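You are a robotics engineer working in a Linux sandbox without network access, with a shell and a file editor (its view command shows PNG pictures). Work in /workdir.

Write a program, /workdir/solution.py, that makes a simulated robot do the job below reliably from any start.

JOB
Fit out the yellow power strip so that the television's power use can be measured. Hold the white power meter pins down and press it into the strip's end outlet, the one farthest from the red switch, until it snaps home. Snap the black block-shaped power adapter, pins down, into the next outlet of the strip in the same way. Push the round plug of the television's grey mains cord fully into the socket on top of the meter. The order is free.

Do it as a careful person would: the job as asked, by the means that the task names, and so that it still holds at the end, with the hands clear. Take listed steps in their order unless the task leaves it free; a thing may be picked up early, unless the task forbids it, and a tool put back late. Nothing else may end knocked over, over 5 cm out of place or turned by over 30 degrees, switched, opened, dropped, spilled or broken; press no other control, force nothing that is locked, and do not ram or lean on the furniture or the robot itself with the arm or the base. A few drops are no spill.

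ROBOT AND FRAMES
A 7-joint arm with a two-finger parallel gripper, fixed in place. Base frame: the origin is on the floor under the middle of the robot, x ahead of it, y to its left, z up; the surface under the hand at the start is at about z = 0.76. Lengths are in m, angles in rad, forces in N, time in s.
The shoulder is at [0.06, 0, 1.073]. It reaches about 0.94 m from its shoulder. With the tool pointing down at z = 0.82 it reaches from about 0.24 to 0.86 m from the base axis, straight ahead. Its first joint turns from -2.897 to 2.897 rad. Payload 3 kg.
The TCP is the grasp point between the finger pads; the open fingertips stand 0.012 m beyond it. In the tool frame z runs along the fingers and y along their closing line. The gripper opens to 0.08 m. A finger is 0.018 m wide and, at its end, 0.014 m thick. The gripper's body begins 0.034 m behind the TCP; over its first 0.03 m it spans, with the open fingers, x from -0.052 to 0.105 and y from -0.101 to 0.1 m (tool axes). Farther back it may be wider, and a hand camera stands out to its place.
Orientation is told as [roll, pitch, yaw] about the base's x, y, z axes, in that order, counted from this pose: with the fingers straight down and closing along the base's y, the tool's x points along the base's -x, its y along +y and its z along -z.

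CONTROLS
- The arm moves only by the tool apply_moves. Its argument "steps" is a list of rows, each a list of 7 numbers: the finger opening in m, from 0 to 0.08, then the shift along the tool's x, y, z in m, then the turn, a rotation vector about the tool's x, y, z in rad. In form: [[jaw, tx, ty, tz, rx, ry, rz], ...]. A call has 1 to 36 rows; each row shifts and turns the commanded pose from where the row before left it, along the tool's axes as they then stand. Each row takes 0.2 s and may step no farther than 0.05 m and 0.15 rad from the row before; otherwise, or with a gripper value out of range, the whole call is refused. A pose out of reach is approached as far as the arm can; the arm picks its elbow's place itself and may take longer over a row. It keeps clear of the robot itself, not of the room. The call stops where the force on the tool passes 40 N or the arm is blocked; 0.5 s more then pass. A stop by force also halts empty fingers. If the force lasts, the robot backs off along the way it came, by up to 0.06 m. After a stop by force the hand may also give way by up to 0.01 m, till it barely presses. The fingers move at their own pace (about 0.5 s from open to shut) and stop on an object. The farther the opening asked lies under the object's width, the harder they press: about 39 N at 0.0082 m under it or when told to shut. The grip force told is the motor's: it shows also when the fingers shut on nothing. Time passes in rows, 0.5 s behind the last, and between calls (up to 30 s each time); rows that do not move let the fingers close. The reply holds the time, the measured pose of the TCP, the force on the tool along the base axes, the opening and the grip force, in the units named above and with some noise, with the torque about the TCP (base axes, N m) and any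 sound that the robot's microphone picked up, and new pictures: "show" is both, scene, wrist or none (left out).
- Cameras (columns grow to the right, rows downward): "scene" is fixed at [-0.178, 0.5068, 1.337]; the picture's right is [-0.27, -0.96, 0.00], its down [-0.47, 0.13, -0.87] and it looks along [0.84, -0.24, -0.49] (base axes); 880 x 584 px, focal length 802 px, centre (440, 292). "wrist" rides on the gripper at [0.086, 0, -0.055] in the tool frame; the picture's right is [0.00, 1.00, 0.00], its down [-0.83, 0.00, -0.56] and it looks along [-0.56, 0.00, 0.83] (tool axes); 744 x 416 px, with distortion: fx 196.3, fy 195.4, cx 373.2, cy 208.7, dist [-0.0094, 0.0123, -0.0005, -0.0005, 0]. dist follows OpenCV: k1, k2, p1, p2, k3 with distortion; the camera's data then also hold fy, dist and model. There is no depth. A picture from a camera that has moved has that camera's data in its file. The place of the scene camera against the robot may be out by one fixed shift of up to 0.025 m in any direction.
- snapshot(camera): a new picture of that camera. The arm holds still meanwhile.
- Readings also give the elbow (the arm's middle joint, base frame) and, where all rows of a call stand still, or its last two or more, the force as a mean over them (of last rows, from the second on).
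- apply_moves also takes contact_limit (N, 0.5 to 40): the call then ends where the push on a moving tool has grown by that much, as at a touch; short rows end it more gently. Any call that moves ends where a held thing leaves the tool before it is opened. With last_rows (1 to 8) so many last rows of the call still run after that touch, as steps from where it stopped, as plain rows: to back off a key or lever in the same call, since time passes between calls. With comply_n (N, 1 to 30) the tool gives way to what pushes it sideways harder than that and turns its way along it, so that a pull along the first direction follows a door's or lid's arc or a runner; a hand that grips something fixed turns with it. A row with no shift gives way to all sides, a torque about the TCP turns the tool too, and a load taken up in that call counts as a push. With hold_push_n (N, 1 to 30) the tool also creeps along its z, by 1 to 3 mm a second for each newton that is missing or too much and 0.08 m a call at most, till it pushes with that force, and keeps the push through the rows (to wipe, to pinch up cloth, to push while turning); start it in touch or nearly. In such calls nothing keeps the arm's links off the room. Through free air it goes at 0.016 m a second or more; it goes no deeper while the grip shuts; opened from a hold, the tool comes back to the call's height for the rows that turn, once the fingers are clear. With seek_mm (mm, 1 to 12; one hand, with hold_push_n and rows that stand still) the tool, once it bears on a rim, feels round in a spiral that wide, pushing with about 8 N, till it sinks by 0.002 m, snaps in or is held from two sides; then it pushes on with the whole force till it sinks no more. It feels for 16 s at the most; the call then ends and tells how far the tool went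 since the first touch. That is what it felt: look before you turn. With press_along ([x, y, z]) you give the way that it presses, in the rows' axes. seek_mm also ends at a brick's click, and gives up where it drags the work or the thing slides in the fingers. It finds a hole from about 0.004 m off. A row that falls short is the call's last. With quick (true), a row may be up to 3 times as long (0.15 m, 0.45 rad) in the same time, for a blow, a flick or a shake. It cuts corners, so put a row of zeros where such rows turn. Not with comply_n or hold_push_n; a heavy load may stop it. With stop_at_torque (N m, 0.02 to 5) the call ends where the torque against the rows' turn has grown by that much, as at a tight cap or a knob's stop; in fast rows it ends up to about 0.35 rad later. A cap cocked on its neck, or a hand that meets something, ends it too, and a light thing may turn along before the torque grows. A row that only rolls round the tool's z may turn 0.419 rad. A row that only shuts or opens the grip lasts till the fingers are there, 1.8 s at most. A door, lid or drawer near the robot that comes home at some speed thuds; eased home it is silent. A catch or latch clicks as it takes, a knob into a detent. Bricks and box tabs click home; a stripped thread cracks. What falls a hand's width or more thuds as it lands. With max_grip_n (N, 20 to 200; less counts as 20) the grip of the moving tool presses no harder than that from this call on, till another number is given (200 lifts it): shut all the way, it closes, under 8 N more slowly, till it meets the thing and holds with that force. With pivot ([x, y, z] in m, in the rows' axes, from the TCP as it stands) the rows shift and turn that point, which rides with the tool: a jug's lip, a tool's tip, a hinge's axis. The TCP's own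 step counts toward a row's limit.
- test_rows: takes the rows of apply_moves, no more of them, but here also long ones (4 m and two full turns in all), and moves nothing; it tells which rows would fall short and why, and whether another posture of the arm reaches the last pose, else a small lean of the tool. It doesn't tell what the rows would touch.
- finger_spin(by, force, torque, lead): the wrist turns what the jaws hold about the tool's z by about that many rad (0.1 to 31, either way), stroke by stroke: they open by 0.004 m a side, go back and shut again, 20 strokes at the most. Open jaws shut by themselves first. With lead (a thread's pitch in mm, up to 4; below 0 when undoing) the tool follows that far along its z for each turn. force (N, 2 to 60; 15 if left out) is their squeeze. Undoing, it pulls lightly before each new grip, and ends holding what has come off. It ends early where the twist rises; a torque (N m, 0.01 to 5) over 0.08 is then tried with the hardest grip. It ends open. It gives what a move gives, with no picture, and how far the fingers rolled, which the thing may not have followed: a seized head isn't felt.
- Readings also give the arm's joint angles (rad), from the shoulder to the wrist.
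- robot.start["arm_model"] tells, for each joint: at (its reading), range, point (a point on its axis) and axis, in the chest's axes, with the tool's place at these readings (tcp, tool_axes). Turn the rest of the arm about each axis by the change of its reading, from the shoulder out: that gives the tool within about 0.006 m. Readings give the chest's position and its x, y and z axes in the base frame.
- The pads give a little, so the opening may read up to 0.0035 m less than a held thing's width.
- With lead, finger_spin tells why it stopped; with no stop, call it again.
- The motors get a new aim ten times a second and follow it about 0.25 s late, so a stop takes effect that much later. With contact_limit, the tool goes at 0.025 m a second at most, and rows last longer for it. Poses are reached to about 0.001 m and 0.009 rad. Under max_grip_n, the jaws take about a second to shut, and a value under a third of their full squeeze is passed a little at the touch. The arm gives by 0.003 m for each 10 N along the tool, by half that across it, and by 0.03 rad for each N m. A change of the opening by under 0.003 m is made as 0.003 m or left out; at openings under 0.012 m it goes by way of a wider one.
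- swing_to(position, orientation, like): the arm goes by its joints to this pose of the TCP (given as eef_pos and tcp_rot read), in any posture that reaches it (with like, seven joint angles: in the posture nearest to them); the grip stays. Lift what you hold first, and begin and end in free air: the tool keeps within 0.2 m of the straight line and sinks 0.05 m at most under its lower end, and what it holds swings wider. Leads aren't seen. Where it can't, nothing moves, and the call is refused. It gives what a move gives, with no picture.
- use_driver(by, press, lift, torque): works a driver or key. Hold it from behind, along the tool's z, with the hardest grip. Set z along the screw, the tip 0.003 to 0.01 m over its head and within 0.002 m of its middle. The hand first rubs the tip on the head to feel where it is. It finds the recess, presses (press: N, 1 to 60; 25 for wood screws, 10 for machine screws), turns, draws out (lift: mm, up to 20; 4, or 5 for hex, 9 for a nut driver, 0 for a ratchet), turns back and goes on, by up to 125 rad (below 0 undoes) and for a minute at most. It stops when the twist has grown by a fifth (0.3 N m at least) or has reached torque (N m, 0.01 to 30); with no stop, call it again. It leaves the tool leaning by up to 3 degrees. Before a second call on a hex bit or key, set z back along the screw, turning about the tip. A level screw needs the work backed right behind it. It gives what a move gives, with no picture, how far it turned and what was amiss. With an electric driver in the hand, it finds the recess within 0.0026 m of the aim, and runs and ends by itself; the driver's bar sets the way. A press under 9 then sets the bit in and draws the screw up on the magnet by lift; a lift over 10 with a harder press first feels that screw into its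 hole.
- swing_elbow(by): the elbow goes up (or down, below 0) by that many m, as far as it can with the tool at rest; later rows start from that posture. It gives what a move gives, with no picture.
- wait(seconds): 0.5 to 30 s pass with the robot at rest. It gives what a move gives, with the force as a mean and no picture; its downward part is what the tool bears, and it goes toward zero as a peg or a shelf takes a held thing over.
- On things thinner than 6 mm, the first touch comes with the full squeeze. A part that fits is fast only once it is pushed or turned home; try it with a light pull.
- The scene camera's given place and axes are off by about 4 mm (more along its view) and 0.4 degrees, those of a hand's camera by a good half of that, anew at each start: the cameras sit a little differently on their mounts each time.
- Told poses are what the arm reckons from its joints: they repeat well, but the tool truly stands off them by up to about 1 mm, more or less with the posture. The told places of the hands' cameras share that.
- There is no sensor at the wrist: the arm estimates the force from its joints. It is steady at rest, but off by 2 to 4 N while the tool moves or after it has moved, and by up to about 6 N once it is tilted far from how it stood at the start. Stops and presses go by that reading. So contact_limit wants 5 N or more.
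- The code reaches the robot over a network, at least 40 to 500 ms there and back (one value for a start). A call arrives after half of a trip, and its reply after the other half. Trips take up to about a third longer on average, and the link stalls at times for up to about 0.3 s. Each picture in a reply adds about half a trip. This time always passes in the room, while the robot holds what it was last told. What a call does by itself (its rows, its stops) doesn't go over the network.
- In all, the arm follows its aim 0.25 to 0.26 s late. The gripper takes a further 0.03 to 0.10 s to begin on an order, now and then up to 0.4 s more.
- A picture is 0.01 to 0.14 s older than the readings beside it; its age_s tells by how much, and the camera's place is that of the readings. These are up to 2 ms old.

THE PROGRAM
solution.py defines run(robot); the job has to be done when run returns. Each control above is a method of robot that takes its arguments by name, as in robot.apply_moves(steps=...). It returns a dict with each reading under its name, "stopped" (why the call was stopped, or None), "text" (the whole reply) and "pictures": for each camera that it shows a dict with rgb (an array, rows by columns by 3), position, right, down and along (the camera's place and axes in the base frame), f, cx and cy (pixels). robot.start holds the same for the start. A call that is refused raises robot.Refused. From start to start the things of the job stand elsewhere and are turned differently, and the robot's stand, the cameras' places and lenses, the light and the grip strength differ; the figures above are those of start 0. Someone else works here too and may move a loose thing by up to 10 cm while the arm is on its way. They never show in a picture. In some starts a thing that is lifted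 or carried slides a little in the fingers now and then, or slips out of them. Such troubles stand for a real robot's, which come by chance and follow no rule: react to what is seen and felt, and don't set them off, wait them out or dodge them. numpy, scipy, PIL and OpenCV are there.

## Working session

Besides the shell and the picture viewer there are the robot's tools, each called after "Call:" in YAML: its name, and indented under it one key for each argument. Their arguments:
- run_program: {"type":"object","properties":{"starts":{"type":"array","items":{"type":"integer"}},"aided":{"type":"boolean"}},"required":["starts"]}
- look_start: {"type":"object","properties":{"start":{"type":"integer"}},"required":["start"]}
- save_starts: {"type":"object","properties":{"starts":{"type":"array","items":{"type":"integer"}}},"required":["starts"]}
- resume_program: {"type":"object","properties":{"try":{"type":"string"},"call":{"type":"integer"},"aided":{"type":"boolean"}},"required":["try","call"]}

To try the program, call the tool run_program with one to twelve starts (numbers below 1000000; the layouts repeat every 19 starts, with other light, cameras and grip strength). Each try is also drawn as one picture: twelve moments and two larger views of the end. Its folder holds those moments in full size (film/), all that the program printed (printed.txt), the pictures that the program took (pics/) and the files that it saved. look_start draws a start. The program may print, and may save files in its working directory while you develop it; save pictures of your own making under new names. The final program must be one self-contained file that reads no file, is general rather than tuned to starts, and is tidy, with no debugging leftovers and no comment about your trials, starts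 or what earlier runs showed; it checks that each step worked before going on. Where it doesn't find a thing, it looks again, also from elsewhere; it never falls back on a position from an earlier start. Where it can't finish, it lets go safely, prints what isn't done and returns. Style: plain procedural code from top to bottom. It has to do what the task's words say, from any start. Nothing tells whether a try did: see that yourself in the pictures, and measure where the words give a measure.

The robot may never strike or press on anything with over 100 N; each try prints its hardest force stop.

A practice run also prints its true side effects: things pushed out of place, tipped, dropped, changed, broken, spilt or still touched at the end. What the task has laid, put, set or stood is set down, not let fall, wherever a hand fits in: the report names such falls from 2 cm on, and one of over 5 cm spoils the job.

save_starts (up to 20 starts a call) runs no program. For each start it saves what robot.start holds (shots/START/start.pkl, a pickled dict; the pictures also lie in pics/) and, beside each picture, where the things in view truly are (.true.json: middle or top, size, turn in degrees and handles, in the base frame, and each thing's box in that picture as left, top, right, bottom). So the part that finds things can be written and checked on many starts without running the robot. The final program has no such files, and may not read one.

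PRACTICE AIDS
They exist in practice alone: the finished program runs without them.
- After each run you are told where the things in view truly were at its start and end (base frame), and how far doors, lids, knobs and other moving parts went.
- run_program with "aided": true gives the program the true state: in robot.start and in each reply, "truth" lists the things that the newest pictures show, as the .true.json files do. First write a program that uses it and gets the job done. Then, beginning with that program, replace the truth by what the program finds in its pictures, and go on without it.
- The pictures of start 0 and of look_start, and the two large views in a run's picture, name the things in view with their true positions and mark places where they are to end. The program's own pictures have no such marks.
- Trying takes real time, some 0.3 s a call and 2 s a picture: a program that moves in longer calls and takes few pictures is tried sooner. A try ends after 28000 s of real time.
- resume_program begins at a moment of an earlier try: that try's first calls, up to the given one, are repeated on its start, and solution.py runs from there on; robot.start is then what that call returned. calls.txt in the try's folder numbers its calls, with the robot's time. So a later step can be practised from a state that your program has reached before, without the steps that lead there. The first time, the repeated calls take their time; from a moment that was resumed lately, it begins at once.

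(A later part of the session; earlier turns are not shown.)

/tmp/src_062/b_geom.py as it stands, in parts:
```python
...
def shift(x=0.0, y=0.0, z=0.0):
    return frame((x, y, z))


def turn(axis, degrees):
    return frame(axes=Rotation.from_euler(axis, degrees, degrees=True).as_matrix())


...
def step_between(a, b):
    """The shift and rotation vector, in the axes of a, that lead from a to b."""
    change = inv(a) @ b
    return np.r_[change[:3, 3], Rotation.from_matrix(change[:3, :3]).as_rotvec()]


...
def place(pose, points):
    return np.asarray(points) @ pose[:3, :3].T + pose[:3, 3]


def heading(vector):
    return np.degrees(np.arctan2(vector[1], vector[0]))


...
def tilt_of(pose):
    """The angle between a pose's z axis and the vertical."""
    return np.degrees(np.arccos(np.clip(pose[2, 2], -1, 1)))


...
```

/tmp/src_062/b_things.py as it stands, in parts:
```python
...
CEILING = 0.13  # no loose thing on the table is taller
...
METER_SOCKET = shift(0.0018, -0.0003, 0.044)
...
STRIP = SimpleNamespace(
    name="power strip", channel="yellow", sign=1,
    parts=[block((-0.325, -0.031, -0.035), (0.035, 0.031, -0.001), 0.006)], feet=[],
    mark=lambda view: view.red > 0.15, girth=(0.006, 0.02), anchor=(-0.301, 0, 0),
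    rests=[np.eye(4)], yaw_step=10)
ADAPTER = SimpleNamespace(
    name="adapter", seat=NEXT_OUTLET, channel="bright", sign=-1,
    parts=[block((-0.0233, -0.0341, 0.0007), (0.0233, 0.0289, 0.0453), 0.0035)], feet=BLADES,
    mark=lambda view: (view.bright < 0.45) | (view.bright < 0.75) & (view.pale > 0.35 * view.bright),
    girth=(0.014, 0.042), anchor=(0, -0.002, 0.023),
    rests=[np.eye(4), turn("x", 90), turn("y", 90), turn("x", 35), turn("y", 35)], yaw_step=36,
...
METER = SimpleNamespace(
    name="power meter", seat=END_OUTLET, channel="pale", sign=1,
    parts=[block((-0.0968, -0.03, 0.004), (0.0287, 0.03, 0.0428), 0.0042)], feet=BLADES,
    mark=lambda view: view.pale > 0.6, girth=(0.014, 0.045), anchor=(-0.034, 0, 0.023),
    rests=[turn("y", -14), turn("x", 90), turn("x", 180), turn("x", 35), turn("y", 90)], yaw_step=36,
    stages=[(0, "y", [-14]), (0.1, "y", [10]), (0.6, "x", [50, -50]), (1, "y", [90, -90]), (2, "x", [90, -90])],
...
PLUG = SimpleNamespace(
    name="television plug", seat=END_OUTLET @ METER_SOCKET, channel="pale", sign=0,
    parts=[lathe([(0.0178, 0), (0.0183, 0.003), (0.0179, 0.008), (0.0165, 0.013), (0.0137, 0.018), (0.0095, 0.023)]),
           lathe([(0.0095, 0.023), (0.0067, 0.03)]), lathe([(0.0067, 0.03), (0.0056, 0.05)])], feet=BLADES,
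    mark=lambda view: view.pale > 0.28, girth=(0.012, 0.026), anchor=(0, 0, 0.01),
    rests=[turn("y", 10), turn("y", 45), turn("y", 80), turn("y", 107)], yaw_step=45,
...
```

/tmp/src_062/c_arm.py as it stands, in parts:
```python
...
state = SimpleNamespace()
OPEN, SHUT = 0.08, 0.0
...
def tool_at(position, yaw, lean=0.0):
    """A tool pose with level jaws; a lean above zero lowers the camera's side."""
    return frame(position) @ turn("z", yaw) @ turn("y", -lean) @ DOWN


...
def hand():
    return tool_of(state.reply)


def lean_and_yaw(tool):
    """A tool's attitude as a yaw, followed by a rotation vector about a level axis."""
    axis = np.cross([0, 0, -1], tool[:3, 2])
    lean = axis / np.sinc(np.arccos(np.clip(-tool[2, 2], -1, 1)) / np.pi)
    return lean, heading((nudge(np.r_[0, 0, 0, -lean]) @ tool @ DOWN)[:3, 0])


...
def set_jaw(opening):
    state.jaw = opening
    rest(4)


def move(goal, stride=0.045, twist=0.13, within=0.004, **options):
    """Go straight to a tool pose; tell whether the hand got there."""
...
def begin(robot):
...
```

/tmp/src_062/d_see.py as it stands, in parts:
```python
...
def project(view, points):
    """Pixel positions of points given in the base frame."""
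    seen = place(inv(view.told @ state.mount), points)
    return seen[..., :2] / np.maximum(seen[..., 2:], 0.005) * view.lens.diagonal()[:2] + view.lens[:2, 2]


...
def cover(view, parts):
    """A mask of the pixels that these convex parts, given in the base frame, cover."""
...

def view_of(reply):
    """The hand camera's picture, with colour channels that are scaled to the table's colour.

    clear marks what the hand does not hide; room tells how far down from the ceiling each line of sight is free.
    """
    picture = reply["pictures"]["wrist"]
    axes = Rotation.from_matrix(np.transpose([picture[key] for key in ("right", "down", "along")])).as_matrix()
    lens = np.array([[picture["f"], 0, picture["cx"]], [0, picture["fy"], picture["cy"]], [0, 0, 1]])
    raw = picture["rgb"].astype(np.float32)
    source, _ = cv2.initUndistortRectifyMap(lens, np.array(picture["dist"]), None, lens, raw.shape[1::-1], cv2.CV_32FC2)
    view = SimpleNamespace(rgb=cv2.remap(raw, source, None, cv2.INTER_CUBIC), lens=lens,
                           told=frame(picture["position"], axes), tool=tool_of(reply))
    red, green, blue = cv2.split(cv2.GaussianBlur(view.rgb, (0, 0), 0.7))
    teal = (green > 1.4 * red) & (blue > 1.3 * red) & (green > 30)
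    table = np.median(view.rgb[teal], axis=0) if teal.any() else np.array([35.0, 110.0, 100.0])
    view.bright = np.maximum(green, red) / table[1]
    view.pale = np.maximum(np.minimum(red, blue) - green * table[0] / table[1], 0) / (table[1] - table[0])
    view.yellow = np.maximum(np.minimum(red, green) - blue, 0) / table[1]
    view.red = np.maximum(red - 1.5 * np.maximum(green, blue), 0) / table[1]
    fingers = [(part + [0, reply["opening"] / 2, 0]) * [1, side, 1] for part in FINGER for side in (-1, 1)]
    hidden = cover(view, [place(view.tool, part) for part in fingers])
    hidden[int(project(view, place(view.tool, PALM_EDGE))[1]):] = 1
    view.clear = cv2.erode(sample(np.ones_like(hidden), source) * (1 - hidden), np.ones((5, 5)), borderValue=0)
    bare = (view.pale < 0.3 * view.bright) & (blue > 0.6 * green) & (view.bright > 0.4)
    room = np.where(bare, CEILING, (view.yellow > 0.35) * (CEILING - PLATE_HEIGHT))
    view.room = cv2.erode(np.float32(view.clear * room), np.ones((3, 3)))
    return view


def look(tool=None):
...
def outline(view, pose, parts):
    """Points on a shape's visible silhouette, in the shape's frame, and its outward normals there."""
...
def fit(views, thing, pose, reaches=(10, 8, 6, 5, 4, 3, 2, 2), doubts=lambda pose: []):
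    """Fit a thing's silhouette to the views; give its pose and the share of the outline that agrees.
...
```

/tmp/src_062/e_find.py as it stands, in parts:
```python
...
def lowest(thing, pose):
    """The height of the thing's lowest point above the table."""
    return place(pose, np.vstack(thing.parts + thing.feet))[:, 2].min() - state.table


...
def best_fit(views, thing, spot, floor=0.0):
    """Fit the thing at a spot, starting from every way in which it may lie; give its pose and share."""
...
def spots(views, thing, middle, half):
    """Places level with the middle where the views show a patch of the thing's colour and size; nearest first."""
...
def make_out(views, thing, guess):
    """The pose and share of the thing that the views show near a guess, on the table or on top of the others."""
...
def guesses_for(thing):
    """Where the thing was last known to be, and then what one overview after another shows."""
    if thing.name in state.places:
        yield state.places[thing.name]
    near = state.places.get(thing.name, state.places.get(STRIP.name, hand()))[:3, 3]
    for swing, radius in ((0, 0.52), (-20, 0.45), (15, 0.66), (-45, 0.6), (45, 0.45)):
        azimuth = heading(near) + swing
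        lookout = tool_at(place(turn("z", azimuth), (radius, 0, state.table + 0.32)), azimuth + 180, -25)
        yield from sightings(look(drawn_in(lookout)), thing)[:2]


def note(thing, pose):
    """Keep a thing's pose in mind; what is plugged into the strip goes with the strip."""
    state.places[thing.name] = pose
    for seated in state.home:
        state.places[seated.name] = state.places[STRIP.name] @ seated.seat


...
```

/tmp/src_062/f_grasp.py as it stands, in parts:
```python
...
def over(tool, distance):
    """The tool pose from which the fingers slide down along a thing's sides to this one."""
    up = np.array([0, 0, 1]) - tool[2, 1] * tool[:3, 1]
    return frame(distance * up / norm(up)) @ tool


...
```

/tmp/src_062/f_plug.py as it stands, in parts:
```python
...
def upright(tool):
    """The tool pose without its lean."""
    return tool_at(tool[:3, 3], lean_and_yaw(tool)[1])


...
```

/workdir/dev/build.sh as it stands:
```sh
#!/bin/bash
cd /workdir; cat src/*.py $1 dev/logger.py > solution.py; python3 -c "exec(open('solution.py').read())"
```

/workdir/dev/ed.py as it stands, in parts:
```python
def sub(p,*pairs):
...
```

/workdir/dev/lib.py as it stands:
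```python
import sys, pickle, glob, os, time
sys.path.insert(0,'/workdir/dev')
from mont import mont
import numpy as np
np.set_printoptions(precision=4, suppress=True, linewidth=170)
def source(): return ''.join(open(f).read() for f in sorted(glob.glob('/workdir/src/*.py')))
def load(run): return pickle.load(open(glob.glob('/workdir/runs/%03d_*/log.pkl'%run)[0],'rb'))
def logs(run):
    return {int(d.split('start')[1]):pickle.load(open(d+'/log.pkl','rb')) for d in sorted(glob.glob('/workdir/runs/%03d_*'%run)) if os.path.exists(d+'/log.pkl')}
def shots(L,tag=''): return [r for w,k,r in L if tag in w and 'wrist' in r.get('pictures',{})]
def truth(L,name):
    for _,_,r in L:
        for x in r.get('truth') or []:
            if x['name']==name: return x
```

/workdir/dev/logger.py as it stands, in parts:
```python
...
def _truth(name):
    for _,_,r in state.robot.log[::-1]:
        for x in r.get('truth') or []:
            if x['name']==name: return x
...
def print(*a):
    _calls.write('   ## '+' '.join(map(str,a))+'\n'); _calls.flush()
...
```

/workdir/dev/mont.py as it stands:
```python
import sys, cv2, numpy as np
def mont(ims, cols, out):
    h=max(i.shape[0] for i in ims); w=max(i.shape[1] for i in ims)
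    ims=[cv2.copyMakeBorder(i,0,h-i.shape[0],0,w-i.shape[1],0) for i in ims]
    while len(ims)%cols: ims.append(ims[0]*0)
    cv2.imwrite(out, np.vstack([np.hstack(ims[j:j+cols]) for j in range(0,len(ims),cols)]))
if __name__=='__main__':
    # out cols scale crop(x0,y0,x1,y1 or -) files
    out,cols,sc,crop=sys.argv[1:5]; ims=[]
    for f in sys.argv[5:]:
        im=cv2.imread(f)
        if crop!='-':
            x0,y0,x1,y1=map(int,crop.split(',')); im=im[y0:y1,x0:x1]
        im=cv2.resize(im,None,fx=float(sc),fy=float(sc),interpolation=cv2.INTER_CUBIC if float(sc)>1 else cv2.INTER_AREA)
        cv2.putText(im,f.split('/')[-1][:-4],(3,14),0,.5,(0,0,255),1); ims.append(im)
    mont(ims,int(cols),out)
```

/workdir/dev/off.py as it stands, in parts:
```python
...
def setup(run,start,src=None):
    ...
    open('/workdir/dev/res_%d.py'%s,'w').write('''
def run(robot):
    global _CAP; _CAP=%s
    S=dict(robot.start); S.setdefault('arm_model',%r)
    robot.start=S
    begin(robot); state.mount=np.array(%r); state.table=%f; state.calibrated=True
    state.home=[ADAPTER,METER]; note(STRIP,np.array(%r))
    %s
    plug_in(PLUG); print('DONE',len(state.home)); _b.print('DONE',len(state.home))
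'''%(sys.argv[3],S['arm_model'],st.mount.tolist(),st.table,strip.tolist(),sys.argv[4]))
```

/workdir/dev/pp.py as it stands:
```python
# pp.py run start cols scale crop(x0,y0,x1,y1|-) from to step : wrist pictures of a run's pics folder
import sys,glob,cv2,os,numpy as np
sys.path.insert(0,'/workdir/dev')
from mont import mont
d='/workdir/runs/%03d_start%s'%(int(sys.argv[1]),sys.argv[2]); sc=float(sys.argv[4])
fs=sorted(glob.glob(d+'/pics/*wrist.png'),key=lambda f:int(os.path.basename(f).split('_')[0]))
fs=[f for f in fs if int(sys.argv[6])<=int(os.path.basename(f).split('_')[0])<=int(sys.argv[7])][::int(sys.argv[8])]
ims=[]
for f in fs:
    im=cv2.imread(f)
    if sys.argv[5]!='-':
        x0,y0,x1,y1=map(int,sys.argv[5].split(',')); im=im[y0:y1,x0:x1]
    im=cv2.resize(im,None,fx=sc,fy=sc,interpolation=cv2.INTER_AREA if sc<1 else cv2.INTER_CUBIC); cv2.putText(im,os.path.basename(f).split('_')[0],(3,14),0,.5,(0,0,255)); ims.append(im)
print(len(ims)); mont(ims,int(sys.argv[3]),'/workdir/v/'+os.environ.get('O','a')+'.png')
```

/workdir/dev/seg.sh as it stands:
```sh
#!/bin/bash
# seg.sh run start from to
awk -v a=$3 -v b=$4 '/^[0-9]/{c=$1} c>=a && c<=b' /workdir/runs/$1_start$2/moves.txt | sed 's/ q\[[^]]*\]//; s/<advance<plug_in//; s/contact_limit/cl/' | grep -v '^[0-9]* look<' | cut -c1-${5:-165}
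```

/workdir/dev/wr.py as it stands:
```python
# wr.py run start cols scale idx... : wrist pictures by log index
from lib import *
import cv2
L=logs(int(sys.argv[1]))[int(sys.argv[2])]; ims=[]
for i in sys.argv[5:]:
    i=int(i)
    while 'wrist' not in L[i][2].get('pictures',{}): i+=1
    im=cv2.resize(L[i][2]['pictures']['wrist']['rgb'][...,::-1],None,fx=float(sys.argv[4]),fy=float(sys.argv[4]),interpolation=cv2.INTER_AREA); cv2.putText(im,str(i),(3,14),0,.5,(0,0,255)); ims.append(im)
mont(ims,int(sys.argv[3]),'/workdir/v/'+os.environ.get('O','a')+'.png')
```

```bash
cd /workdir && rm -rf /tmp/src_v3 && cp -r src /tmp/src_v3 && cd dev && python3 - <<'E'
from ed import sub
sub('b_things.py',('channel="pale", sign=0','channel="grey", sign=0'),('mark=lambda view: view.pale > 0.28','mark=lambda view: view.grey > 0.28'))
sub('d_see.py',('''def view_of(reply):''','''def without_meter(view):
    """The paleness without that of the seated meter: the plug is darker than its case and bluer than its display."""
    if METER not in state.home or state.load is not None or view.told[2, 3] < state.table + CEILING:
        return view.pale
    meter = cover(view, [place(state.places[STRIP.name] @ METER.seat, METER.parts[0])]) & view.clear
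    if meter.sum() < 200:
        return view.pale
    colours = cv2.GaussianBlur(view.rgb, (0, 0), 0.7).clip(1)
    _, green, blue = cv2.split(colours / np.percentile(colours[meter > 0], 85, axis=0))
    grey = np.clip((0.95 - green) / 0.3, 0, 1) * np.clip((blue / green - 0.93) / 0.08, 0, 1)
    return np.float32(view.pale * np.where(cv2.dilate(meter, np.ones((5, 5))), grey, 1))


def view_of(reply):'''),
('''    bare = (view.pale''','''    view.grey = without_meter(view)
    bare = (view.pale'''))
sub('e_find.py',('''    """Where the thing was last known to be, and then what one overview after another shows."""
    if thing.name in state.places:
        yield state.places[thing.name]
''','''    """Where the thing was last known to be, the meter's top for a lost plug, and then what overviews show."""
    if thing.name in state.places:
        yield state.places[thing.name]
        if thing is PLUG:
            yield state.places[STRIP.name] @ PLUG.seat @ shift(x=-0.03)
'''))
E
cat > u4.py <<'E'
from off import *
G,view,ids,strip,S=setup(65,2036); globals().update(G)
state.home=[ADAPTER,METER]; note(STRIP,strip)
V=[view(i) for i in (299,303,307,312,316)]
for views in (V[:3],V[1:4],V[2:],V):
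    print('spots',spots(views,PLUG,place(strip,(0,0,0.069)),0.16))
    t=time.time(); p,s=make_out(views,PLUG,strip@PLUG.seat@shift(x=-.03))
    print(round(s,2),np.round(place(p,(0,0,.017)),3),round(tilt_of(p)),round(heading(p[:3,2])),round(lowest(PLUG,p),3),round(time.time()-t,1))
ims=[]
for v in V:
    c=project(v,place(strip,(-.02,0,.05))).astype(int); x0,y0=max(c[0]-70,0),max(c[1]-70,0)
    b=cv2.cvtColor(np.uint8(np.clip(v.grey*160,0,255)),cv2.COLOR_GRAY2BGR)
    for q in project(v,place(p,outline(v,p,PLUG.parts)[0]))[::2].round().astype(int): b[q[1],q[0]]=(0,0,255)
    ims+=[cv2.resize(b[y0:y0+140,x0:x0+140],(250,250),interpolation=cv2.INTER_NEAREST)]
mont(ims,5,'/workdir/v/a.png')
E
python3 u4.py
cat > u5.py <<'E'
from lib import *
import cv2
exec(source()); P=print
state.table=0.7605; state.load=None; state.home=[ADAPTER,METER]; state.snapped=set(); state.task='x'
for e in pickle.load(open('/tmp/seated.pkl','rb')):
    state.mount=e['mount']; T=e['T']; sock=shift(T['centre'][0],T['centre'][1],0.8395)@turn('z',T['yaw']); state.places={STRIP.name:sock@inv(METER_SOCKET)}
    V=[view_of(r) for r in e['seated']]; row=[e['name']]
    for ch in ('pale','grey'):
        PLUG.channel=ch; p,s=fit(V,PLUG,sock); row+=[round(s,2),np.round(step_between(sock,p)[:3]*1e3,1),round(tilt_of(p))]
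    T=e['TB']; sock=shift(T['centre'][0],T['centre'][1],0.8395)@turn('z',T['yaw']); state.places={STRIP.name:sock@inv(METER_SOCKET)}
    V=[view_of(r) for r in e['bare'][1:4]]
    row+=['bare',round(fit(V,PLUG,sock)[1],2),len(spots(V,PLUG,place(sock,(-.03,0,.025)),0.08)),round(best_fit(V,PLUG,place(sock,(-.04,0,.025)),0.079)[1],2)]
    P(*row)
E
python3 u5.py
```

```text
spots [array([0.5901, 0.4975, 0.8647])]
0.55 [0.58  0.499 0.86 ] 81 166 0.079 2.4
spots [array([0.5881, 0.4975, 0.8647])]
0.68 [0.58  0.499 0.86 ] 83 165 0.079 2.5
spots [array([0.5881, 0.4975, 0.8647])]
0.68 [0.58  0.499 0.86 ] 85 165 0.08 4.0
spots [array([0.5881, 0.4975, 0.8647])]
0.58 [0.58  0.499 0.86 ] 84 165 0.08 4.0
3040 0.77 [-0.6  1.1  1.6] 2 0.6 [-0.8  1.   1.3] 2 bare 0.13 0 0.39
3041 0.84 [ 0.3  1.1 -0. ] 0 0.64 [0.1 0.9 0.1] 0 bare 0.17 0 0.34
3042 0.83 [-0.4  1.4  0.6] 1 0.6 [-0.2  1.2  0.6] 1 bare 0.18 0 0.4
3043 0.84 [0.8 0.6 0.6] 0 0.68 [0.7 0.2 0.1] 0 bare 0.15 0 0.34
3044 0.83 [1.  0.7 0.3] 1 0.61 [1.1 0.6 0.1] 0 bare 0.17 0 0.42
3045 0.8 [1.6 0.5 1. ] 1 0.61 [1.5 0.3 1.4] 2 bare 0.16 0 0.39
3046 0.85 [ 1.4  1.9 -0.2] 1 0.66 [1.4 1.5 0.1] 1 bare 0.15 0 0.37
3047 0.84 [ 0.   1.  -0.5] 0 0.6 [ 0.1  0.8 -1.2] 1 bare 0.13 0 0.39
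3048 0.85 [-0.7  0.2 -0.2] 0 0.56 [-0.9 -0.4 -0.5] 1 bare 0.16 0 0.33
3049 0.85 [ 0.4  2.  -0.3] 1 0.57 [0.8 1.8 0.2] 2 bare 0.14 0 0.38
3050 0.83 [-0.2  1.3 -0.2] 1 0.61 [-0.1  1.2 -0.9] 1 bare 0.14 0 0.36
3051 0.85 [-0.6  0.6  0.5] 1 0.61 [-0.5  0.3  0.2] 2 bare 0.19 0 0.35
3052 0.86 [ 0.1  0.2 -0.3] 1 0.6 [ 0.2 -0.  -0.2] 1 bare 0.18 0 0.37
3053 0.84 [0.1 2.3 0.9] 0 0.6 [0.4 2.2 1.3] 2 bare 0.2 0 0.42
3054 0.71 [-0.1  1.9  0.4] 3 0.61 [-0.1  1.5  0.9] 3 bare 0.15 0 0.45
3055 0.86 [-1.1  0.7 -0.5] 1 0.59 [-1.2  0.3 -0.2] 0 bare 0.2 0 0.4
3056 0.85 [-0.1  1.2  0.2] 1 0.6 [0.1 0.9 0.1] 1 bare 0.18 0 0.4
3057 0.84 [1.6 2.  0.5] 1 0.58 [1.4 1.9 0.7] 1 bare 0.16 0 0.4
3058 0.72 [-0.3 -0.  -0.5] 1 0.65 [-0.3 -0.2 -0.5] 1 bare 0.19 0 0.42
3059 0.83 [ 1.1  1.3 -0.4] 1 0.62 [ 0.9  0.9 -0.7] 1 bare 0.16 0 0.35
3060 0.81 [2.  1.7 0.6] 0 0.63 [2.  1.5 0.1] 0 bare 0.18 0 0.34
3063 0.78 [-0.1 -1.1  0.1] 2 0.65 [ 0.6 -1.  -0.5] 2 bare 0.21 0 0.33
3065 0.86 [-1.3  0.6  0.5] 0 0.61 [-1.3  0.2  0.5] 1 bare 0.21 0 0.4
3066 0.81 [ 0.8  0.4 -0.4] 1 0.61 [ 0.9  0.1 -1. ] 1 bare 0.2 0 0.36
```

View /workdir/v/a.png

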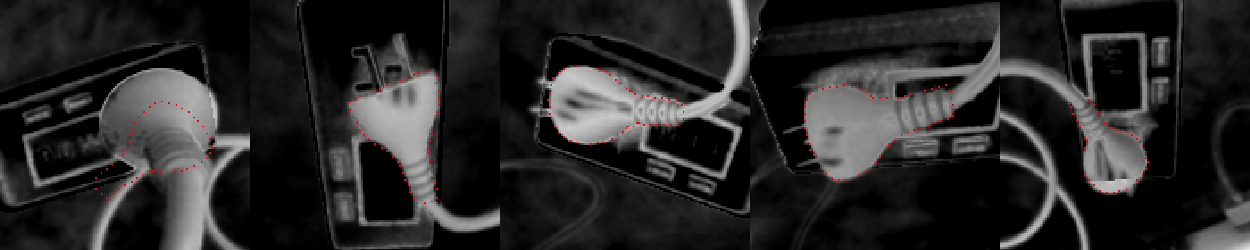

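```bash
cd /workdir && python3 dev/pp.py 65 2036 3 0.6 - 286 307 1; sed -n 243,262p runs/065_start2036/calls.txt | tr '\n' ';'; for i in 286 288 291 299 303; do python3 -c "
import json;p=json.load(open('runs/065_start2036/pics/${i}_wrist.json'));print(p['position'],p['along'],p['right'])"; done
```

```text
6
243 429.6 s swing_to;244 430.9 s apply_moves;245 431.8 s apply_moves;246 435.3 s apply_moves;247 436.2 s apply_moves;248 437.9 s apply_moves;249 441.0 s apply_moves;250 441.9 s apply_moves;251 446.1 s apply_moves;252 447.8 s apply_moves;253 449.2 s apply_moves;254 450.5 s apply_moves;255 453.8 s swing_to;256 454.9 s apply_moves;257 455.7 s apply_moves;258 457.0 s apply_moves;259 459.3 s swing_to;260 460.5 s apply_moves;261 461.4 s apply_moves;262 462.5 s apply_moves;[0.8383, 0.1907, 0.9415] [-0.4249, 0.3858, -0.8189] [-0.665, -0.7469, -0.0068]
[0.8387, 0.1915, 0.8711] [-0.425, 0.3855, -0.8191] [-0.6651, -0.7468, -0.0064]
[0.7887, 0.1646, 0.8815] [-0.097, 0.5635, -0.8205] [-0.9868, -0.1614, 0.0059]
[0.549, 0.603, 1.0362] [-0.1968, -0.1519, -0.9686] [0.62, -0.7846, -0.0031]
[0.6201, 0.4823, 1.0105] [-0.453, 0.3308, -0.8279] [-0.5833, -0.8123, -0.0055]
```

View /workdir/v/a.png

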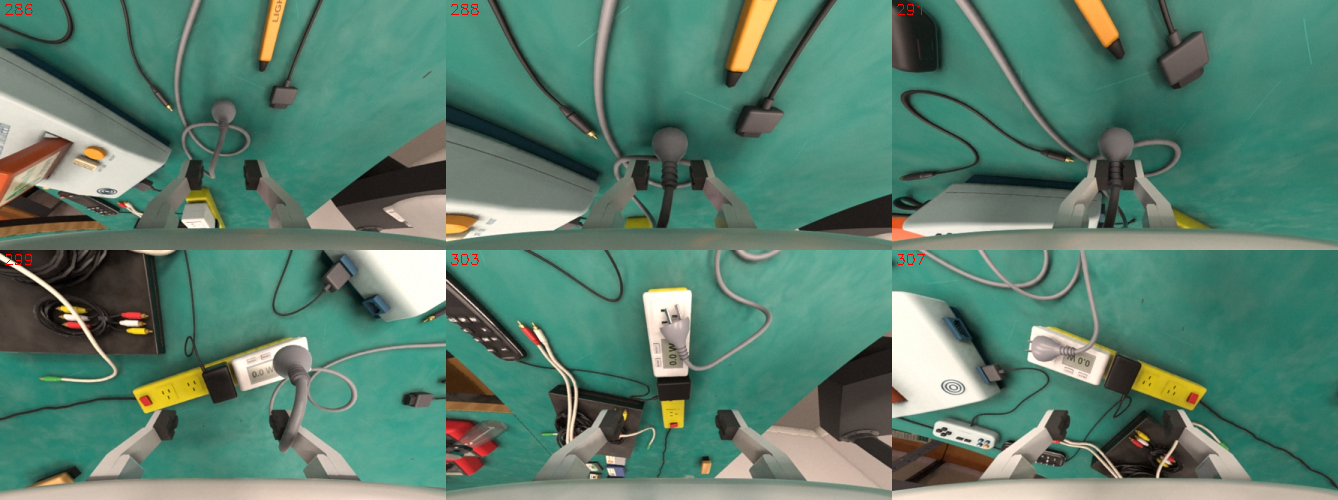

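```bash
cd /workdir/dev && cat > u6.py <<'E'
import glob,re,pickle,numpy as np
n=0
for d in sorted(glob.glob('/workdir/runs/0[3-6]*')):
    try: t=open(d+'/moves.txt').read()
    except: continue
    if not re.search('afresh: the television plug|afresh: the pins of the tele|turn over',t): continue
    try: L=pickle.load(open(d+'/log.pkl','rb'))
    except: continue
    last=None; held=False
    for i,(w,k,r) in enumerate(L):
        if 'opening' not in r: continue
        T=[x for x in r.get('truth') or [] if x['name']=='television plug'] if 'wrist' in r.get('pictures',{}) else []
        if r['opening']<0.013 and not 'sweep' in w and ('transport' in w or 'carry' in w or 'insert' in w or 'take' in w): held=True; hp=np.array(r['eef_pos']); op=r['opening']; hi=i; hy=r['tcp_rot'][2]
        elif held and r['opening']>0.02 and 'wrist' in r.get('pictures',{}):
            if not T: continue
            c=np.array(T[0]['centre']); held=False
            if 'check_seated' in w and c[2]>0.85 and c[2]<0.865: continue
            print(d[-13:],hi,i,'op',op,np.round(hp,2),'->',np.round(c,3),'moved',round(np.hypot(*(c-hp)[:2]),2),'HANG' if c[2]>0.87 else '',[x[0].split('<')[1] for x in L[hi+1:hi+2]])
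E
timeout 500 python3 u6.py 2>&1 | tail -70
```

```text
/030_start114 259 268 op 0.0109 [0.63 0.41 0.82] -> [0.652 0.379 0.775] moved 0.04  ['put_back']
/030_start127 218 224 op 0.0 [0.53 0.3  0.82] -> [0.535 0.296 0.788] moved 0.01  ['put_back']
/030_start127 397 406 op 0.0097 [0.52 0.3  0.83] -> [0.54  0.286 0.783] moved 0.03  ['put_back']
/036_start116 257 263 op 0.0 [0.66 0.4  0.86] -> [0.654 0.4   0.793] moved 0.01  ['put_back']
/036_start117 251 256 op 0.0 [0.63 0.48 0.94] -> [0.627 0.334 0.794] moved 0.15  ['put_back']
/036_start120 243 248 op 0.0 [0.58 0.44 0.94] -> [0.582 0.363 0.794] moved 0.07  ['put_back']
/036_start122 249 254 op 0.0 [0.63 0.46 0.94] -> [0.654 0.413 0.793] moved 0.05  ['put_back']
/036_start123 257 262 op 0.0 [0.64 0.43 0.94] -> [0.612 0.39  0.784] moved 0.05  ['put_back']
/036_start124 254 260 op 0.0 [0.5  0.39 0.86] -> [0.469 0.377 0.785] moved 0.03  ['put_back']
/044_start133 347 367 op 0.0106 [0.6  0.35 0.81] -> [0.63  0.345 0.788] moved 0.03  ['put_back']
/045_start158 363 380 op 0.009 [0.52 0.36 0.84] -> [0.548 0.355 0.788] moved 0.03  ['put_back']
/046_start114 281 300 op 0.0109 [0.6  0.35 0.81] -> [0.626 0.356 0.783] moved 0.03  ['set_down']
048_start1913 223 229 op 0.0 [0.51 0.29 0.83] -> [0.518 0.317 0.789] moved 0.03  ['put_back']
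048_start1913 441 460 op 0.0109 [0.5  0.32 0.82] -> [0.508 0.283 0.783] moved 0.04  ['set_down']
048_start1916 321 327 op 0.0 [0.54 0.38 0.87] -> [0.505 0.359 0.786] moved 0.04  ['put_back']
052_start2017 249 266 op 0.0059 [0.7  0.33 0.85] -> [0.697 0.29  0.793] moved 0.04  ['put_back']
054_start2003 361 380 op 0.0108 [0.74 0.27 0.83] -> [0.75  0.274 0.776] moved 0.01  ['set_down']
054_start2013 368 387 op 0.0111 [0.55 0.29 0.83] -> [0.513 0.298 0.783] moved 0.04  ['set_down']
054_start2017 248 254 op 0.0 [0.68 0.32 0.83] -> [0.704 0.472 0.784] moved 0.15  ['put_back']
057_start2017 204 226 op 0.009 [0.66 0.47 0.89] -> [0.708 0.366 0.784] moved 0.11  ['put_back']
058_start3006 275 304 op 0.0095 [0.61 0.21 0.85] -> [0.612 0.218 0.793] moved 0.01  ['set_down']
059_start3019 53 59 op 0.0019 [0.44 0.47 0.86] -> [0.508 0.087 0.789] moved 0.39  ['put_back']
059_start3019 330 336 op 0.0 [0.44 0.27 0.85] -> [0.508 0.087 0.789] moved 0.19  ['put_back']
059_start3019 372 378 op 0.0 [0.43 0.25 0.84] -> [0.508 0.087 0.789] moved 0.18  ['put_back']
059_start3022 327 346 op 0.0109 [0.58 0.2  0.81] -> [0.574 0.25  0.788] moved 0.05  ['set_down']
062_start3041 341 360 op 0.0106 [0.57 0.2  0.81] -> [0.575 0.24  0.788] moved 0.04  ['set_down']
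062_start3044 425 444 op 0.0099 [0.61 0.21 0.83] -> [0.605 0.536 0.915] moved 0.33 HANG ['set_down']
062_start3044 615 634 op 0.0092 [0.54 0.35 0.81] -> [0.548 0.388 0.784] moved 0.03  ['set_down']
063_start3063 316 335 op 0.0099 [0.62 0.22 0.81] -> [0.633 0.249 0.784] moved 0.03  ['set_down']
063_start3065 236 242 op 0.0 [0.52 0.35 0.83] -> [0.526 0.352 0.784] moved 0.01  ['put_back']
063_start3065 398 417 op 0.0109 [0.59 0.34 0.83] -> [0.592 0.344 0.793] moved 0.01  ['set_down']
```

```bash
cd /workdir && dev/seg.sh 062 3044 423 446 | cut -c1-190; cd dev; python3 wr.py 62 3044 3 0.6 419 423 444 448 452 456
```

```text
423 transport<set_down<put_back<plug_in {'cl': 12} n3 | t733 p[0.6111, 0.2052, 0.8287] r[19.2 13.3 31.3] F[0.9, -0.8, -0.1] op0.0099  
   ## held 0.58 [-0.   0.1 -0.  -1.4  0.6 -1. ]
   ##   truth plug: dyaw 16 tilt 19/63 d [25. 19.  2.]
425 move<carry<transport<set_down<put_back {'cl': 12} n1 | t735 p[0.6119, 0.2059, 0.8266] r[20.7 13.5 32.4] F[0.0, -1.0, 6.8] op0.0099  
426 move<set_down<put_back<plug_in {'cl': 5} n13 | t736 p[0.6117, 0.2062, 0.8266] r[21.  13.5 32.5] F[-0.1, 0.7, 2.5] op0.0099 stopped in row 3: the force on the too
427 move<put_back<plug_in {'cl': 5} n25 | t737 p[0.6115, 0.2059, 0.8265] r[21.  13.2 32.4] F[-0.9, 0.1, 0.9] op0.0099 stopped in row 2: the force on the tool changed
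428 set_jaw<let_go<put_back<plug_in {} n4 | t738 p[0.6111, 0.206, 0.8261] r[21.  13.7 32.5] F[0.0, 0.4, -0.1] op0.0349  
429 move<rise_freely<let_go<put_back<plug_in {} n1 | t739 p[0.6143, 0.1992, 0.8472] r[21.  13.6 32.5] F[0.1, 1.3, -0.1] op0.0349  
430 rise_freely<let_go<put_back<plug_in {} n2 | t740 p[0.6143, 0.1988, 0.8468] r[21.  13.7 32.4] F[0.3, 1.4, -0.1] op0.0349  
   ## rise [0.3, 1.4, -0.1]
431 move<rise_freely<let_go<put_back<plug_in {} n1 | t741 p[0.618, 0.1922, 0.8668] r[21.  13.7 32.4] F[-0.5, 1.7, -1.2] op0.0349  
432 rise_freely<let_go<put_back<plug_in {} n2 | t742 p[0.6173, 0.1921, 0.8676] r[21.  13.7 32.4] F[0.3, 1.8, -0.1] op0.0349  
   ## rise [0.3, 1.8, -0.1]
433 move<rise_freely<let_go<put_back<plug_in {} n1 | t743 p[0.6214, 0.1854, 0.888] r[21.  13.6 32.4] F[2.5, 1.1, -0.8] op0.0349  
434 rise_freely<let_go<put_back<plug_in {} n2 | t744 p[0.6214, 0.1856, 0.8879] r[21.  13.7 32.4] F[2.4, 1.1, -0.7] op0.0349  
   ## rise [2.4, 1.1, -0.7]
435 move<rise_freely<let_go<put_back<plug_in {} n1 | t744 p[0.6244, 0.1786, 0.9086] r[21.  13.8 32.5] F[1.1, 1.6, -0.5] op0.0349  
436 rise_freely<let_go<put_back<plug_in {} n2 | t745 p[0.6245, 0.1786, 0.9088] r[21.  13.7 32.4] F[1.3, 1.5, -0.2] op0.0349  
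   ## rise [1.3, 1.5, -0.2]
437 move<rise_freely<let_go<put_back<plug_in {} n1 | t746 p[0.6272, 0.172, 0.9295] r[21.  13.6 32.4] F[1.3, 1.2, -0.7] op0.0349  
438 rise_freely<let_go<put_back<plug_in {} n2 | t747 p[0.6272, 0.1718, 0.9293] r[21.  13.7 32.4] F[1.2, 1.1, -0.7] op0.0349  
   ## rise [1.2, 1.1, -0.7]
439 set_jaw<put_back<plug_in {} n4 | t748 p[0.6272, 0.1718, 0.9293] r[21.  13.7 32.4] F[1.2, 1.1, -0.6] op0.0349  
440 move<put_back<plug_in {} n4 | t750 p[0.6388, 0.1501, 0.9945] r[21.  13.6 32.4] F[0.8, 1.2, -0.9] op0.0349  
441 move<travel<look<inspect_strip<inspect_strip {} n1 | t751 p[0.6387, 0.1501, 1.0101] r[21.  13.6 32.4] F[1.9, 0.8, -1.2] op0.0796  
442 travel<look<inspect_strip<inspect_strip<inspect<find {} n0 | t755 p[0.5718, 0.5645, 1.0101] r[  -0.1   19.9 -145.5] F[1.1, -0.9, -0.7] op0.0798  
443 move<travel<look<inspect_strip<inspect_strip {} n2 | t756 p[0.5722, 0.5637, 0.9554] r[  -0.1   19.9 -145.6] F[1.7, -1.3, -0.1] op0.0798  
445 move<travel<look<inspect_strip<inspect_strip {} n2 | t758 p[0.5715, 0.5633, 1.0102] r[  -0.1   19.9 -145.6] F[0.9, -0.7, -0.4] op0.0798  
446 travel<look<inspect_strip<inspect_strip<inspect<find {} n0 | t760 p[0.6222, 0.5308, 1.0101] r[  0.   -0.1 140.4] F[0.4, 1.0, -1.6] op0.0796  
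```

View /workdir/v/a.png

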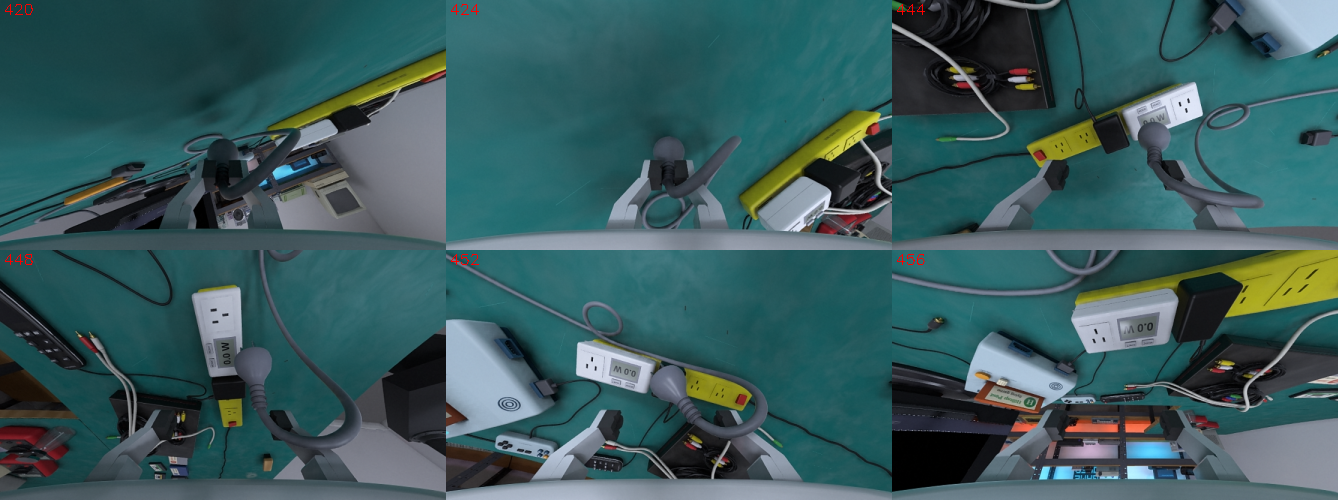

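```bash
cd /workdir/dev && python3 - <<'E'
import pickle
S=pickle.load(open('/workdir/shots/2036/start.pkl','rb'))
open('shed.py','w').write('''
def run(robot):
    S=dict(robot.start); S.setdefault('arm_model',%r)
    robot.start=S
    begin(robot); state.jaw=max(S['opening']-0.003,0) if S['opening']<0.02 else S['opening']
    def rep(tag):
        look(); t=_truth('television plug'); _b.print(tag,np.round(hand()[:3,3],3),round(lean_and_yaw(hand())[1]),t and t['centre'],state.reply['force'])
    rep('start'); set_jaw(OPEN); rep('open')
    for k in range(2):
        move(over(hand(),0.04),stride=0.02,within=0.01); rep('rise')
    h=upright(hand()); y=lean_and_yaw(h)[1]
    for a in (60,0,-60,-120,0):
        move(tool_at(h[:3,3],y+a),within=0.01); rep('turn %%d'%%a)
    move(over(hand(),0.06),stride=0.02,within=0.01); rep('rise')
'''%(S['arm_model'],))
E
./build.sh dev/shed.py
```

```text
(no output)
```

Call:
resume_program:
  try: "065_start2036"
  call: 251
  aided: true

```text
start 2036: the program ran to its end; ended at 475 s after 19 calls; force stops 0; side effects: none; picture: runs/067_start2036/film.png
truly, at the start (base frame, m): second board outlet middle [0.493, 0.57, 0.794], turned -33.0 degrees; right board outlet middle [0.6, 0.5, 0.794], turned -33.0 degrees; television plug middle [0.774, 0.25, 0.793], turned 108.0 degrees; meter outlet middle [0.427, 0.337, 0.82], turned -52.0 degrees; meter reset key middle [0.416, 0.382, 0.81], slid to -0.0 (shut 0.0, open 0.001); power meter middle [0.409, 0.359, 0.782], turned -52.0 degrees; meter mode key middle [0.402, 0.4, 0.804], slid to -0.0 (shut 0.0, open 0.001); power adapter middle [0.379, 0.506, 0.791], turned -45.0 degrees; power board middle [0.478, 0.579, 0.777], turned -33.0 degrees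; light pen plug middle [0.732, 0.168, 0.767], turned 45.0 degrees
truly, at the end (base frame, m): television plug middle [0.713, 0.28, 0.79], turned 95.0 degrees; meter outlet middle [0.603, 0.498, 0.838], turned -33.0 degrees; console reset button middle [0.862, 0.403, 0.831], slid to -0.0 (shut 0.0, open 0.003); console power switch middle [0.862, 0.435, 0.832], slid to 0.012 (shut 0.0, open 0.012); phono plug middle [0.849, 0.312, 0.765], turned 164.0 degrees; light pen plug middle [0.732, 0.168, 0.767], turned 45.0 degrees; television mains cord middle [0.9, 0.211, 0.78]; game cartridge middle [0.901, 0.474, 0.828], turned -91.0 degrees; gamepad plug middle [0.756, 0.521, 0.791], turned -91.0 degrees; light pen middle [0.828, 0.128, 0.767], turned -45.0 degrees; sixteen-bit game console middle [0.891, 0.474, 0.794], turned -91.0 degrees; black lead middle [0.96, 0.3, 0.762]; television remote power key middle [0.938, 0.175, 0.779], slid to -0.0 (shut 0.0, open 0.001); television remote source key middle [0.951, 0.197, 0.779], slid to -0.0 (shut 0.0, open 0.001); power meter middle [0.572, 0.518, 0.809], turned -33.0 degrees; meter reset key middle [0.578, 0.538, 0.84], slid to -0.0 (shut 0.0, open 0.001)
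truly, parts that move: meter reset key slides from 0 (shut) to 1 (open) mm: -0 at the start, -0 to -0 on the way, -0 at the end; meter mode key slides from 0 (shut) to 1 (open) mm: -0 at the start, -0 to -0 on the way, -0 at the end; power board switch turns from -12 (shut) to 12 (open) degrees: 12 at the start, 12 to 12 on the way, 12 at the end; console power switch slides from 0 (shut) to 12 (open) mm: 12 at the start, 12 to 12 on the way, 12 at the end; console reset button slides from 0 (shut) to 3 (open) mm: -0 at the start, -0 to -0 on the way, -0 at the end; television remote power key slides from 0 (shut) to 1 (open) mm: -0 at the start, -0 to -0 on the way, -0 at the end; television remote source key slides from 0 (shut) to 1 (open) mm: -0 at the start, -0 to -0 on the way, -0 at the end; television remote one key slides from 0 (shut) to 1 (open) mm: -0 at the start, -0 to -0 on the way, -0 at the end
start [0.742 0.304 0.832] 73 [0.748, 0.279, 0.794] [1.4, 0.0, -0.6]
open [0.742 0.304 0.832] 73 [0.731, 0.277, 0.793] [1.4, -0.1, -1.0]
rise [0.742 0.303 0.871] 73 [0.689, 0.291, 0.817] [1.6, -0.6, -0.5]
rise [0.742 0.303 0.912] 73 [0.688, 0.292, 0.856] [-0.5, 0.2, -1.3]
turn 60 [0.742 0.304 0.911] 133 [0.726, 0.253, 0.856] [0.0, -0.2, -0.7]
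turn 0 [0.742 0.303 0.913] 73 [0.688, 0.291, 0.857] [1.4, -0.8, -1.8]
turn -60 [0.742 0.303 0.912] 13 [0.713, 0.28, 0.79] [1.2, -1.2, 0.9]
turn -120 [0.742 0.303 0.912] -47 [0.713, 0.28, 0.79] [1.0, 0.3, -0.5]
turn 0 [0.741 0.303 0.912] 73 [0.713, 0.28, 0.79] [0.8, -1.0, 1.6]
rise [0.741 0.303 0.972] 73 [0.713, 0.28, 0.79] [1.2, -0.6, -0.6]
```

```bash
cd /workdir; python3 dev/pp.py 67 2036 4 0.75 150,60,600,416 1 999 1
```

```text
10
```

View /workdir/v/a.png

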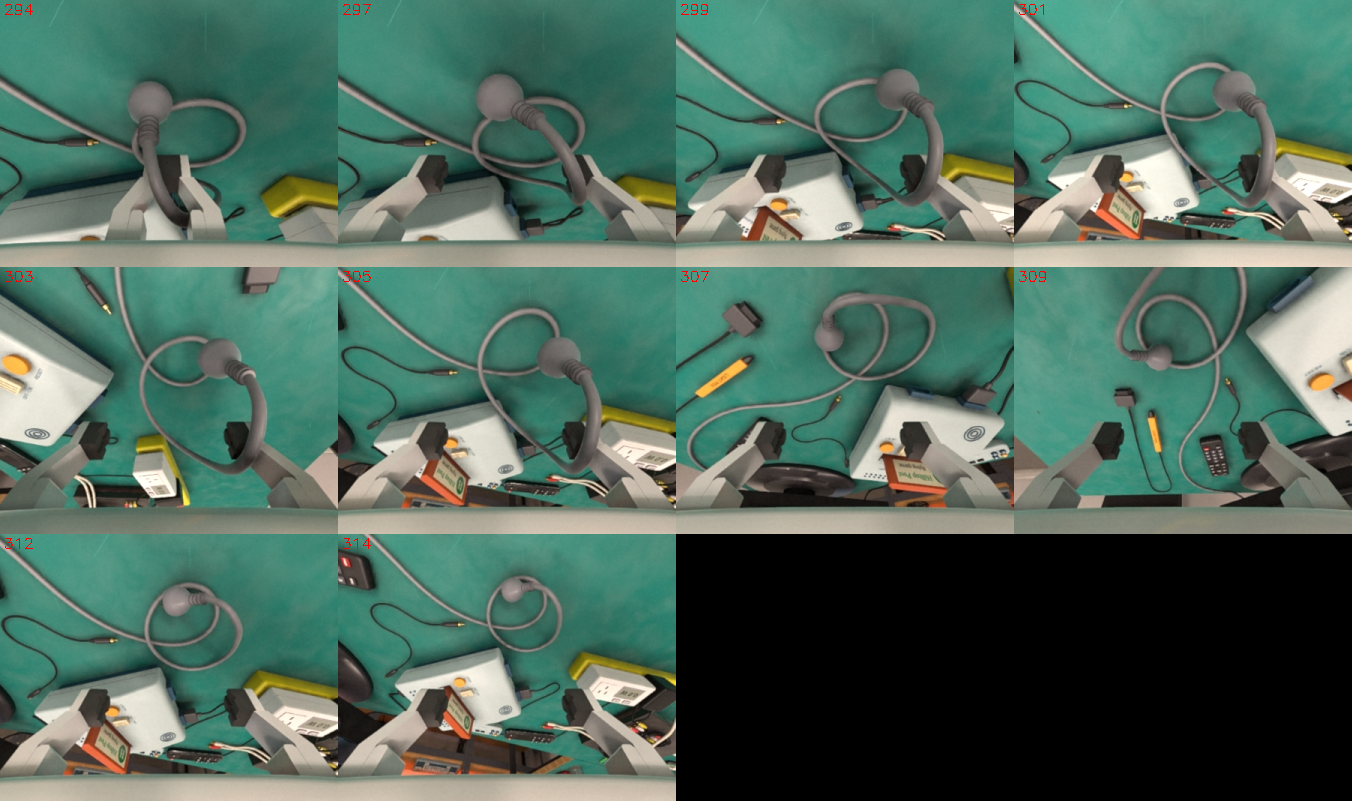

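Call:
resume_program:
  try: "062_start3044"
  call: 428
  aided: true

```text
start 3044: the program ran to its end; ended at 765 s after 19 calls; force stops 0; side effects: none; picture: runs/068_start3044/film.png
truly, at the start (base frame, m): second board outlet middle [0.564, 0.57, 0.794], turned -33.0 degrees; right board outlet middle [0.671, 0.5, 0.794], turned -33.0 degrees; television plug middle [0.636, 0.24, 0.784], turned -172.0 degrees; meter outlet middle [0.498, 0.336, 0.82], turned -52.0 degrees; meter reset key middle [0.487, 0.381, 0.81], slid to -0.0 (shut 0.0, open 0.001); power meter middle [0.48, 0.359, 0.782], turned -52.0 degrees; meter mode key middle [0.473, 0.4, 0.804], slid to -0.0 (shut 0.0, open 0.001); power adapter middle [0.45, 0.506, 0.791], turned -45.0 degrees; power board middle [0.549, 0.579, 0.777], turned -33.0 degrees
truly, at the end (base frame, m): television plug middle [0.583, 0.224, 0.788], turned -172.0 degrees; meter outlet middle [0.674, 0.497, 0.838], turned -33.0 degrees; light pen plug middle [0.803, 0.168, 0.767], turned 45.0 degrees; light pen middle [0.899, 0.128, 0.767], turned -45.0 degrees; television mains cord middle [0.915, 0.186, 0.777]; power meter middle [0.643, 0.516, 0.809], turned -33.0 degrees; meter reset key middle [0.649, 0.536, 0.84], slid to -0.0 (shut 0.0, open 0.001); phono plug middle [0.92, 0.312, 0.765], turned 164.0 degrees; meter mode key middle [0.628, 0.549, 0.84], slid to -0.0 (shut 0.0, open 0.001); console reset button middle [0.932, 0.402, 0.831], slid to -0.0 (shut 0.0, open 0.003); power adapter middle [0.563, 0.566, 0.811], turned -33.0 degrees; console power switch middle [0.933, 0.434, 0.832], slid to 0.012 (shut 0.0, open 0.012); gamepad plug middle [0.826, 0.521,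 0.791], turned -91.0 degrees; power board middle [0.55, 0.578, 0.777], turned -33.0 degrees
truly, parts that move: meter reset key slides from 0 (shut) to 1 (open) mm: -0 at the start, -0 to -0 on the way, -0 at the end; meter mode key slides from 0 (shut) to 1 (open) mm: -0 at the start, -0 to -0 on the way, -0 at the end; power board switch turns from -12 (shut) to 12 (open) degrees: 12 at the start, 12 to 12 on the way, 12 at the end; console power switch slides from 0 (shut) to 12 (open) mm: 12 at the start, 12 to 12 on the way, 12 at the end; console reset button slides from 0 (shut) to 3 (open) mm: -0 at the start, -0 to -0 on the way, -0 at the end; television remote power key slides from 0 (shut) to 1 (open) mm: -0 at the start, -0 to -0 on the way, -0 at the end; television remote one key slides from 0 (shut) to 1 (open) mm: -0 at the start, -0 to -0 on the way, -0 at the end
start [0.611 0.206 0.826] 30 [0.608, 0.224, 0.794] [0.1, 0.3, -0.1]
open [0.611 0.206 0.826] 30 [0.583, 0.224, 0.788] [0.1, 0.2, 0.0]
rise [0.617 0.194 0.863] 30 [0.583, 0.224, 0.788] [2.3, 1.1, -0.2]
rise [0.624 0.181 0.901] 30 [0.583, 0.224, 0.788] [1.4, 1.6, 0.8]
turn 60 [0.624 0.181 0.901] 90 [0.583, 0.224, 0.788] [0.6, -0.7, -0.2]
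turn 0 [0.624 0.182 0.901] 30 [0.583, 0.224, 0.788] [0.5, -1.2, -1.2]
turn -60 [0.624 0.18  0.901] -30 [0.583, 0.224, 0.788] [0.7, 0.9, -0.2]
turn -120 [0.623 0.181 0.902] -90 [0.583, 0.224, 0.788] [0.1, -0.8, 1.2]
turn 0 [0.624 0.181 0.901] 30 [0.583, 0.224, 0.788] [0.5, -0.8, -0.2]
rise [0.623 0.181 0.961] 30 [0.583, 0.224, 0.788] [0.3, -0.4, -0.8]
```

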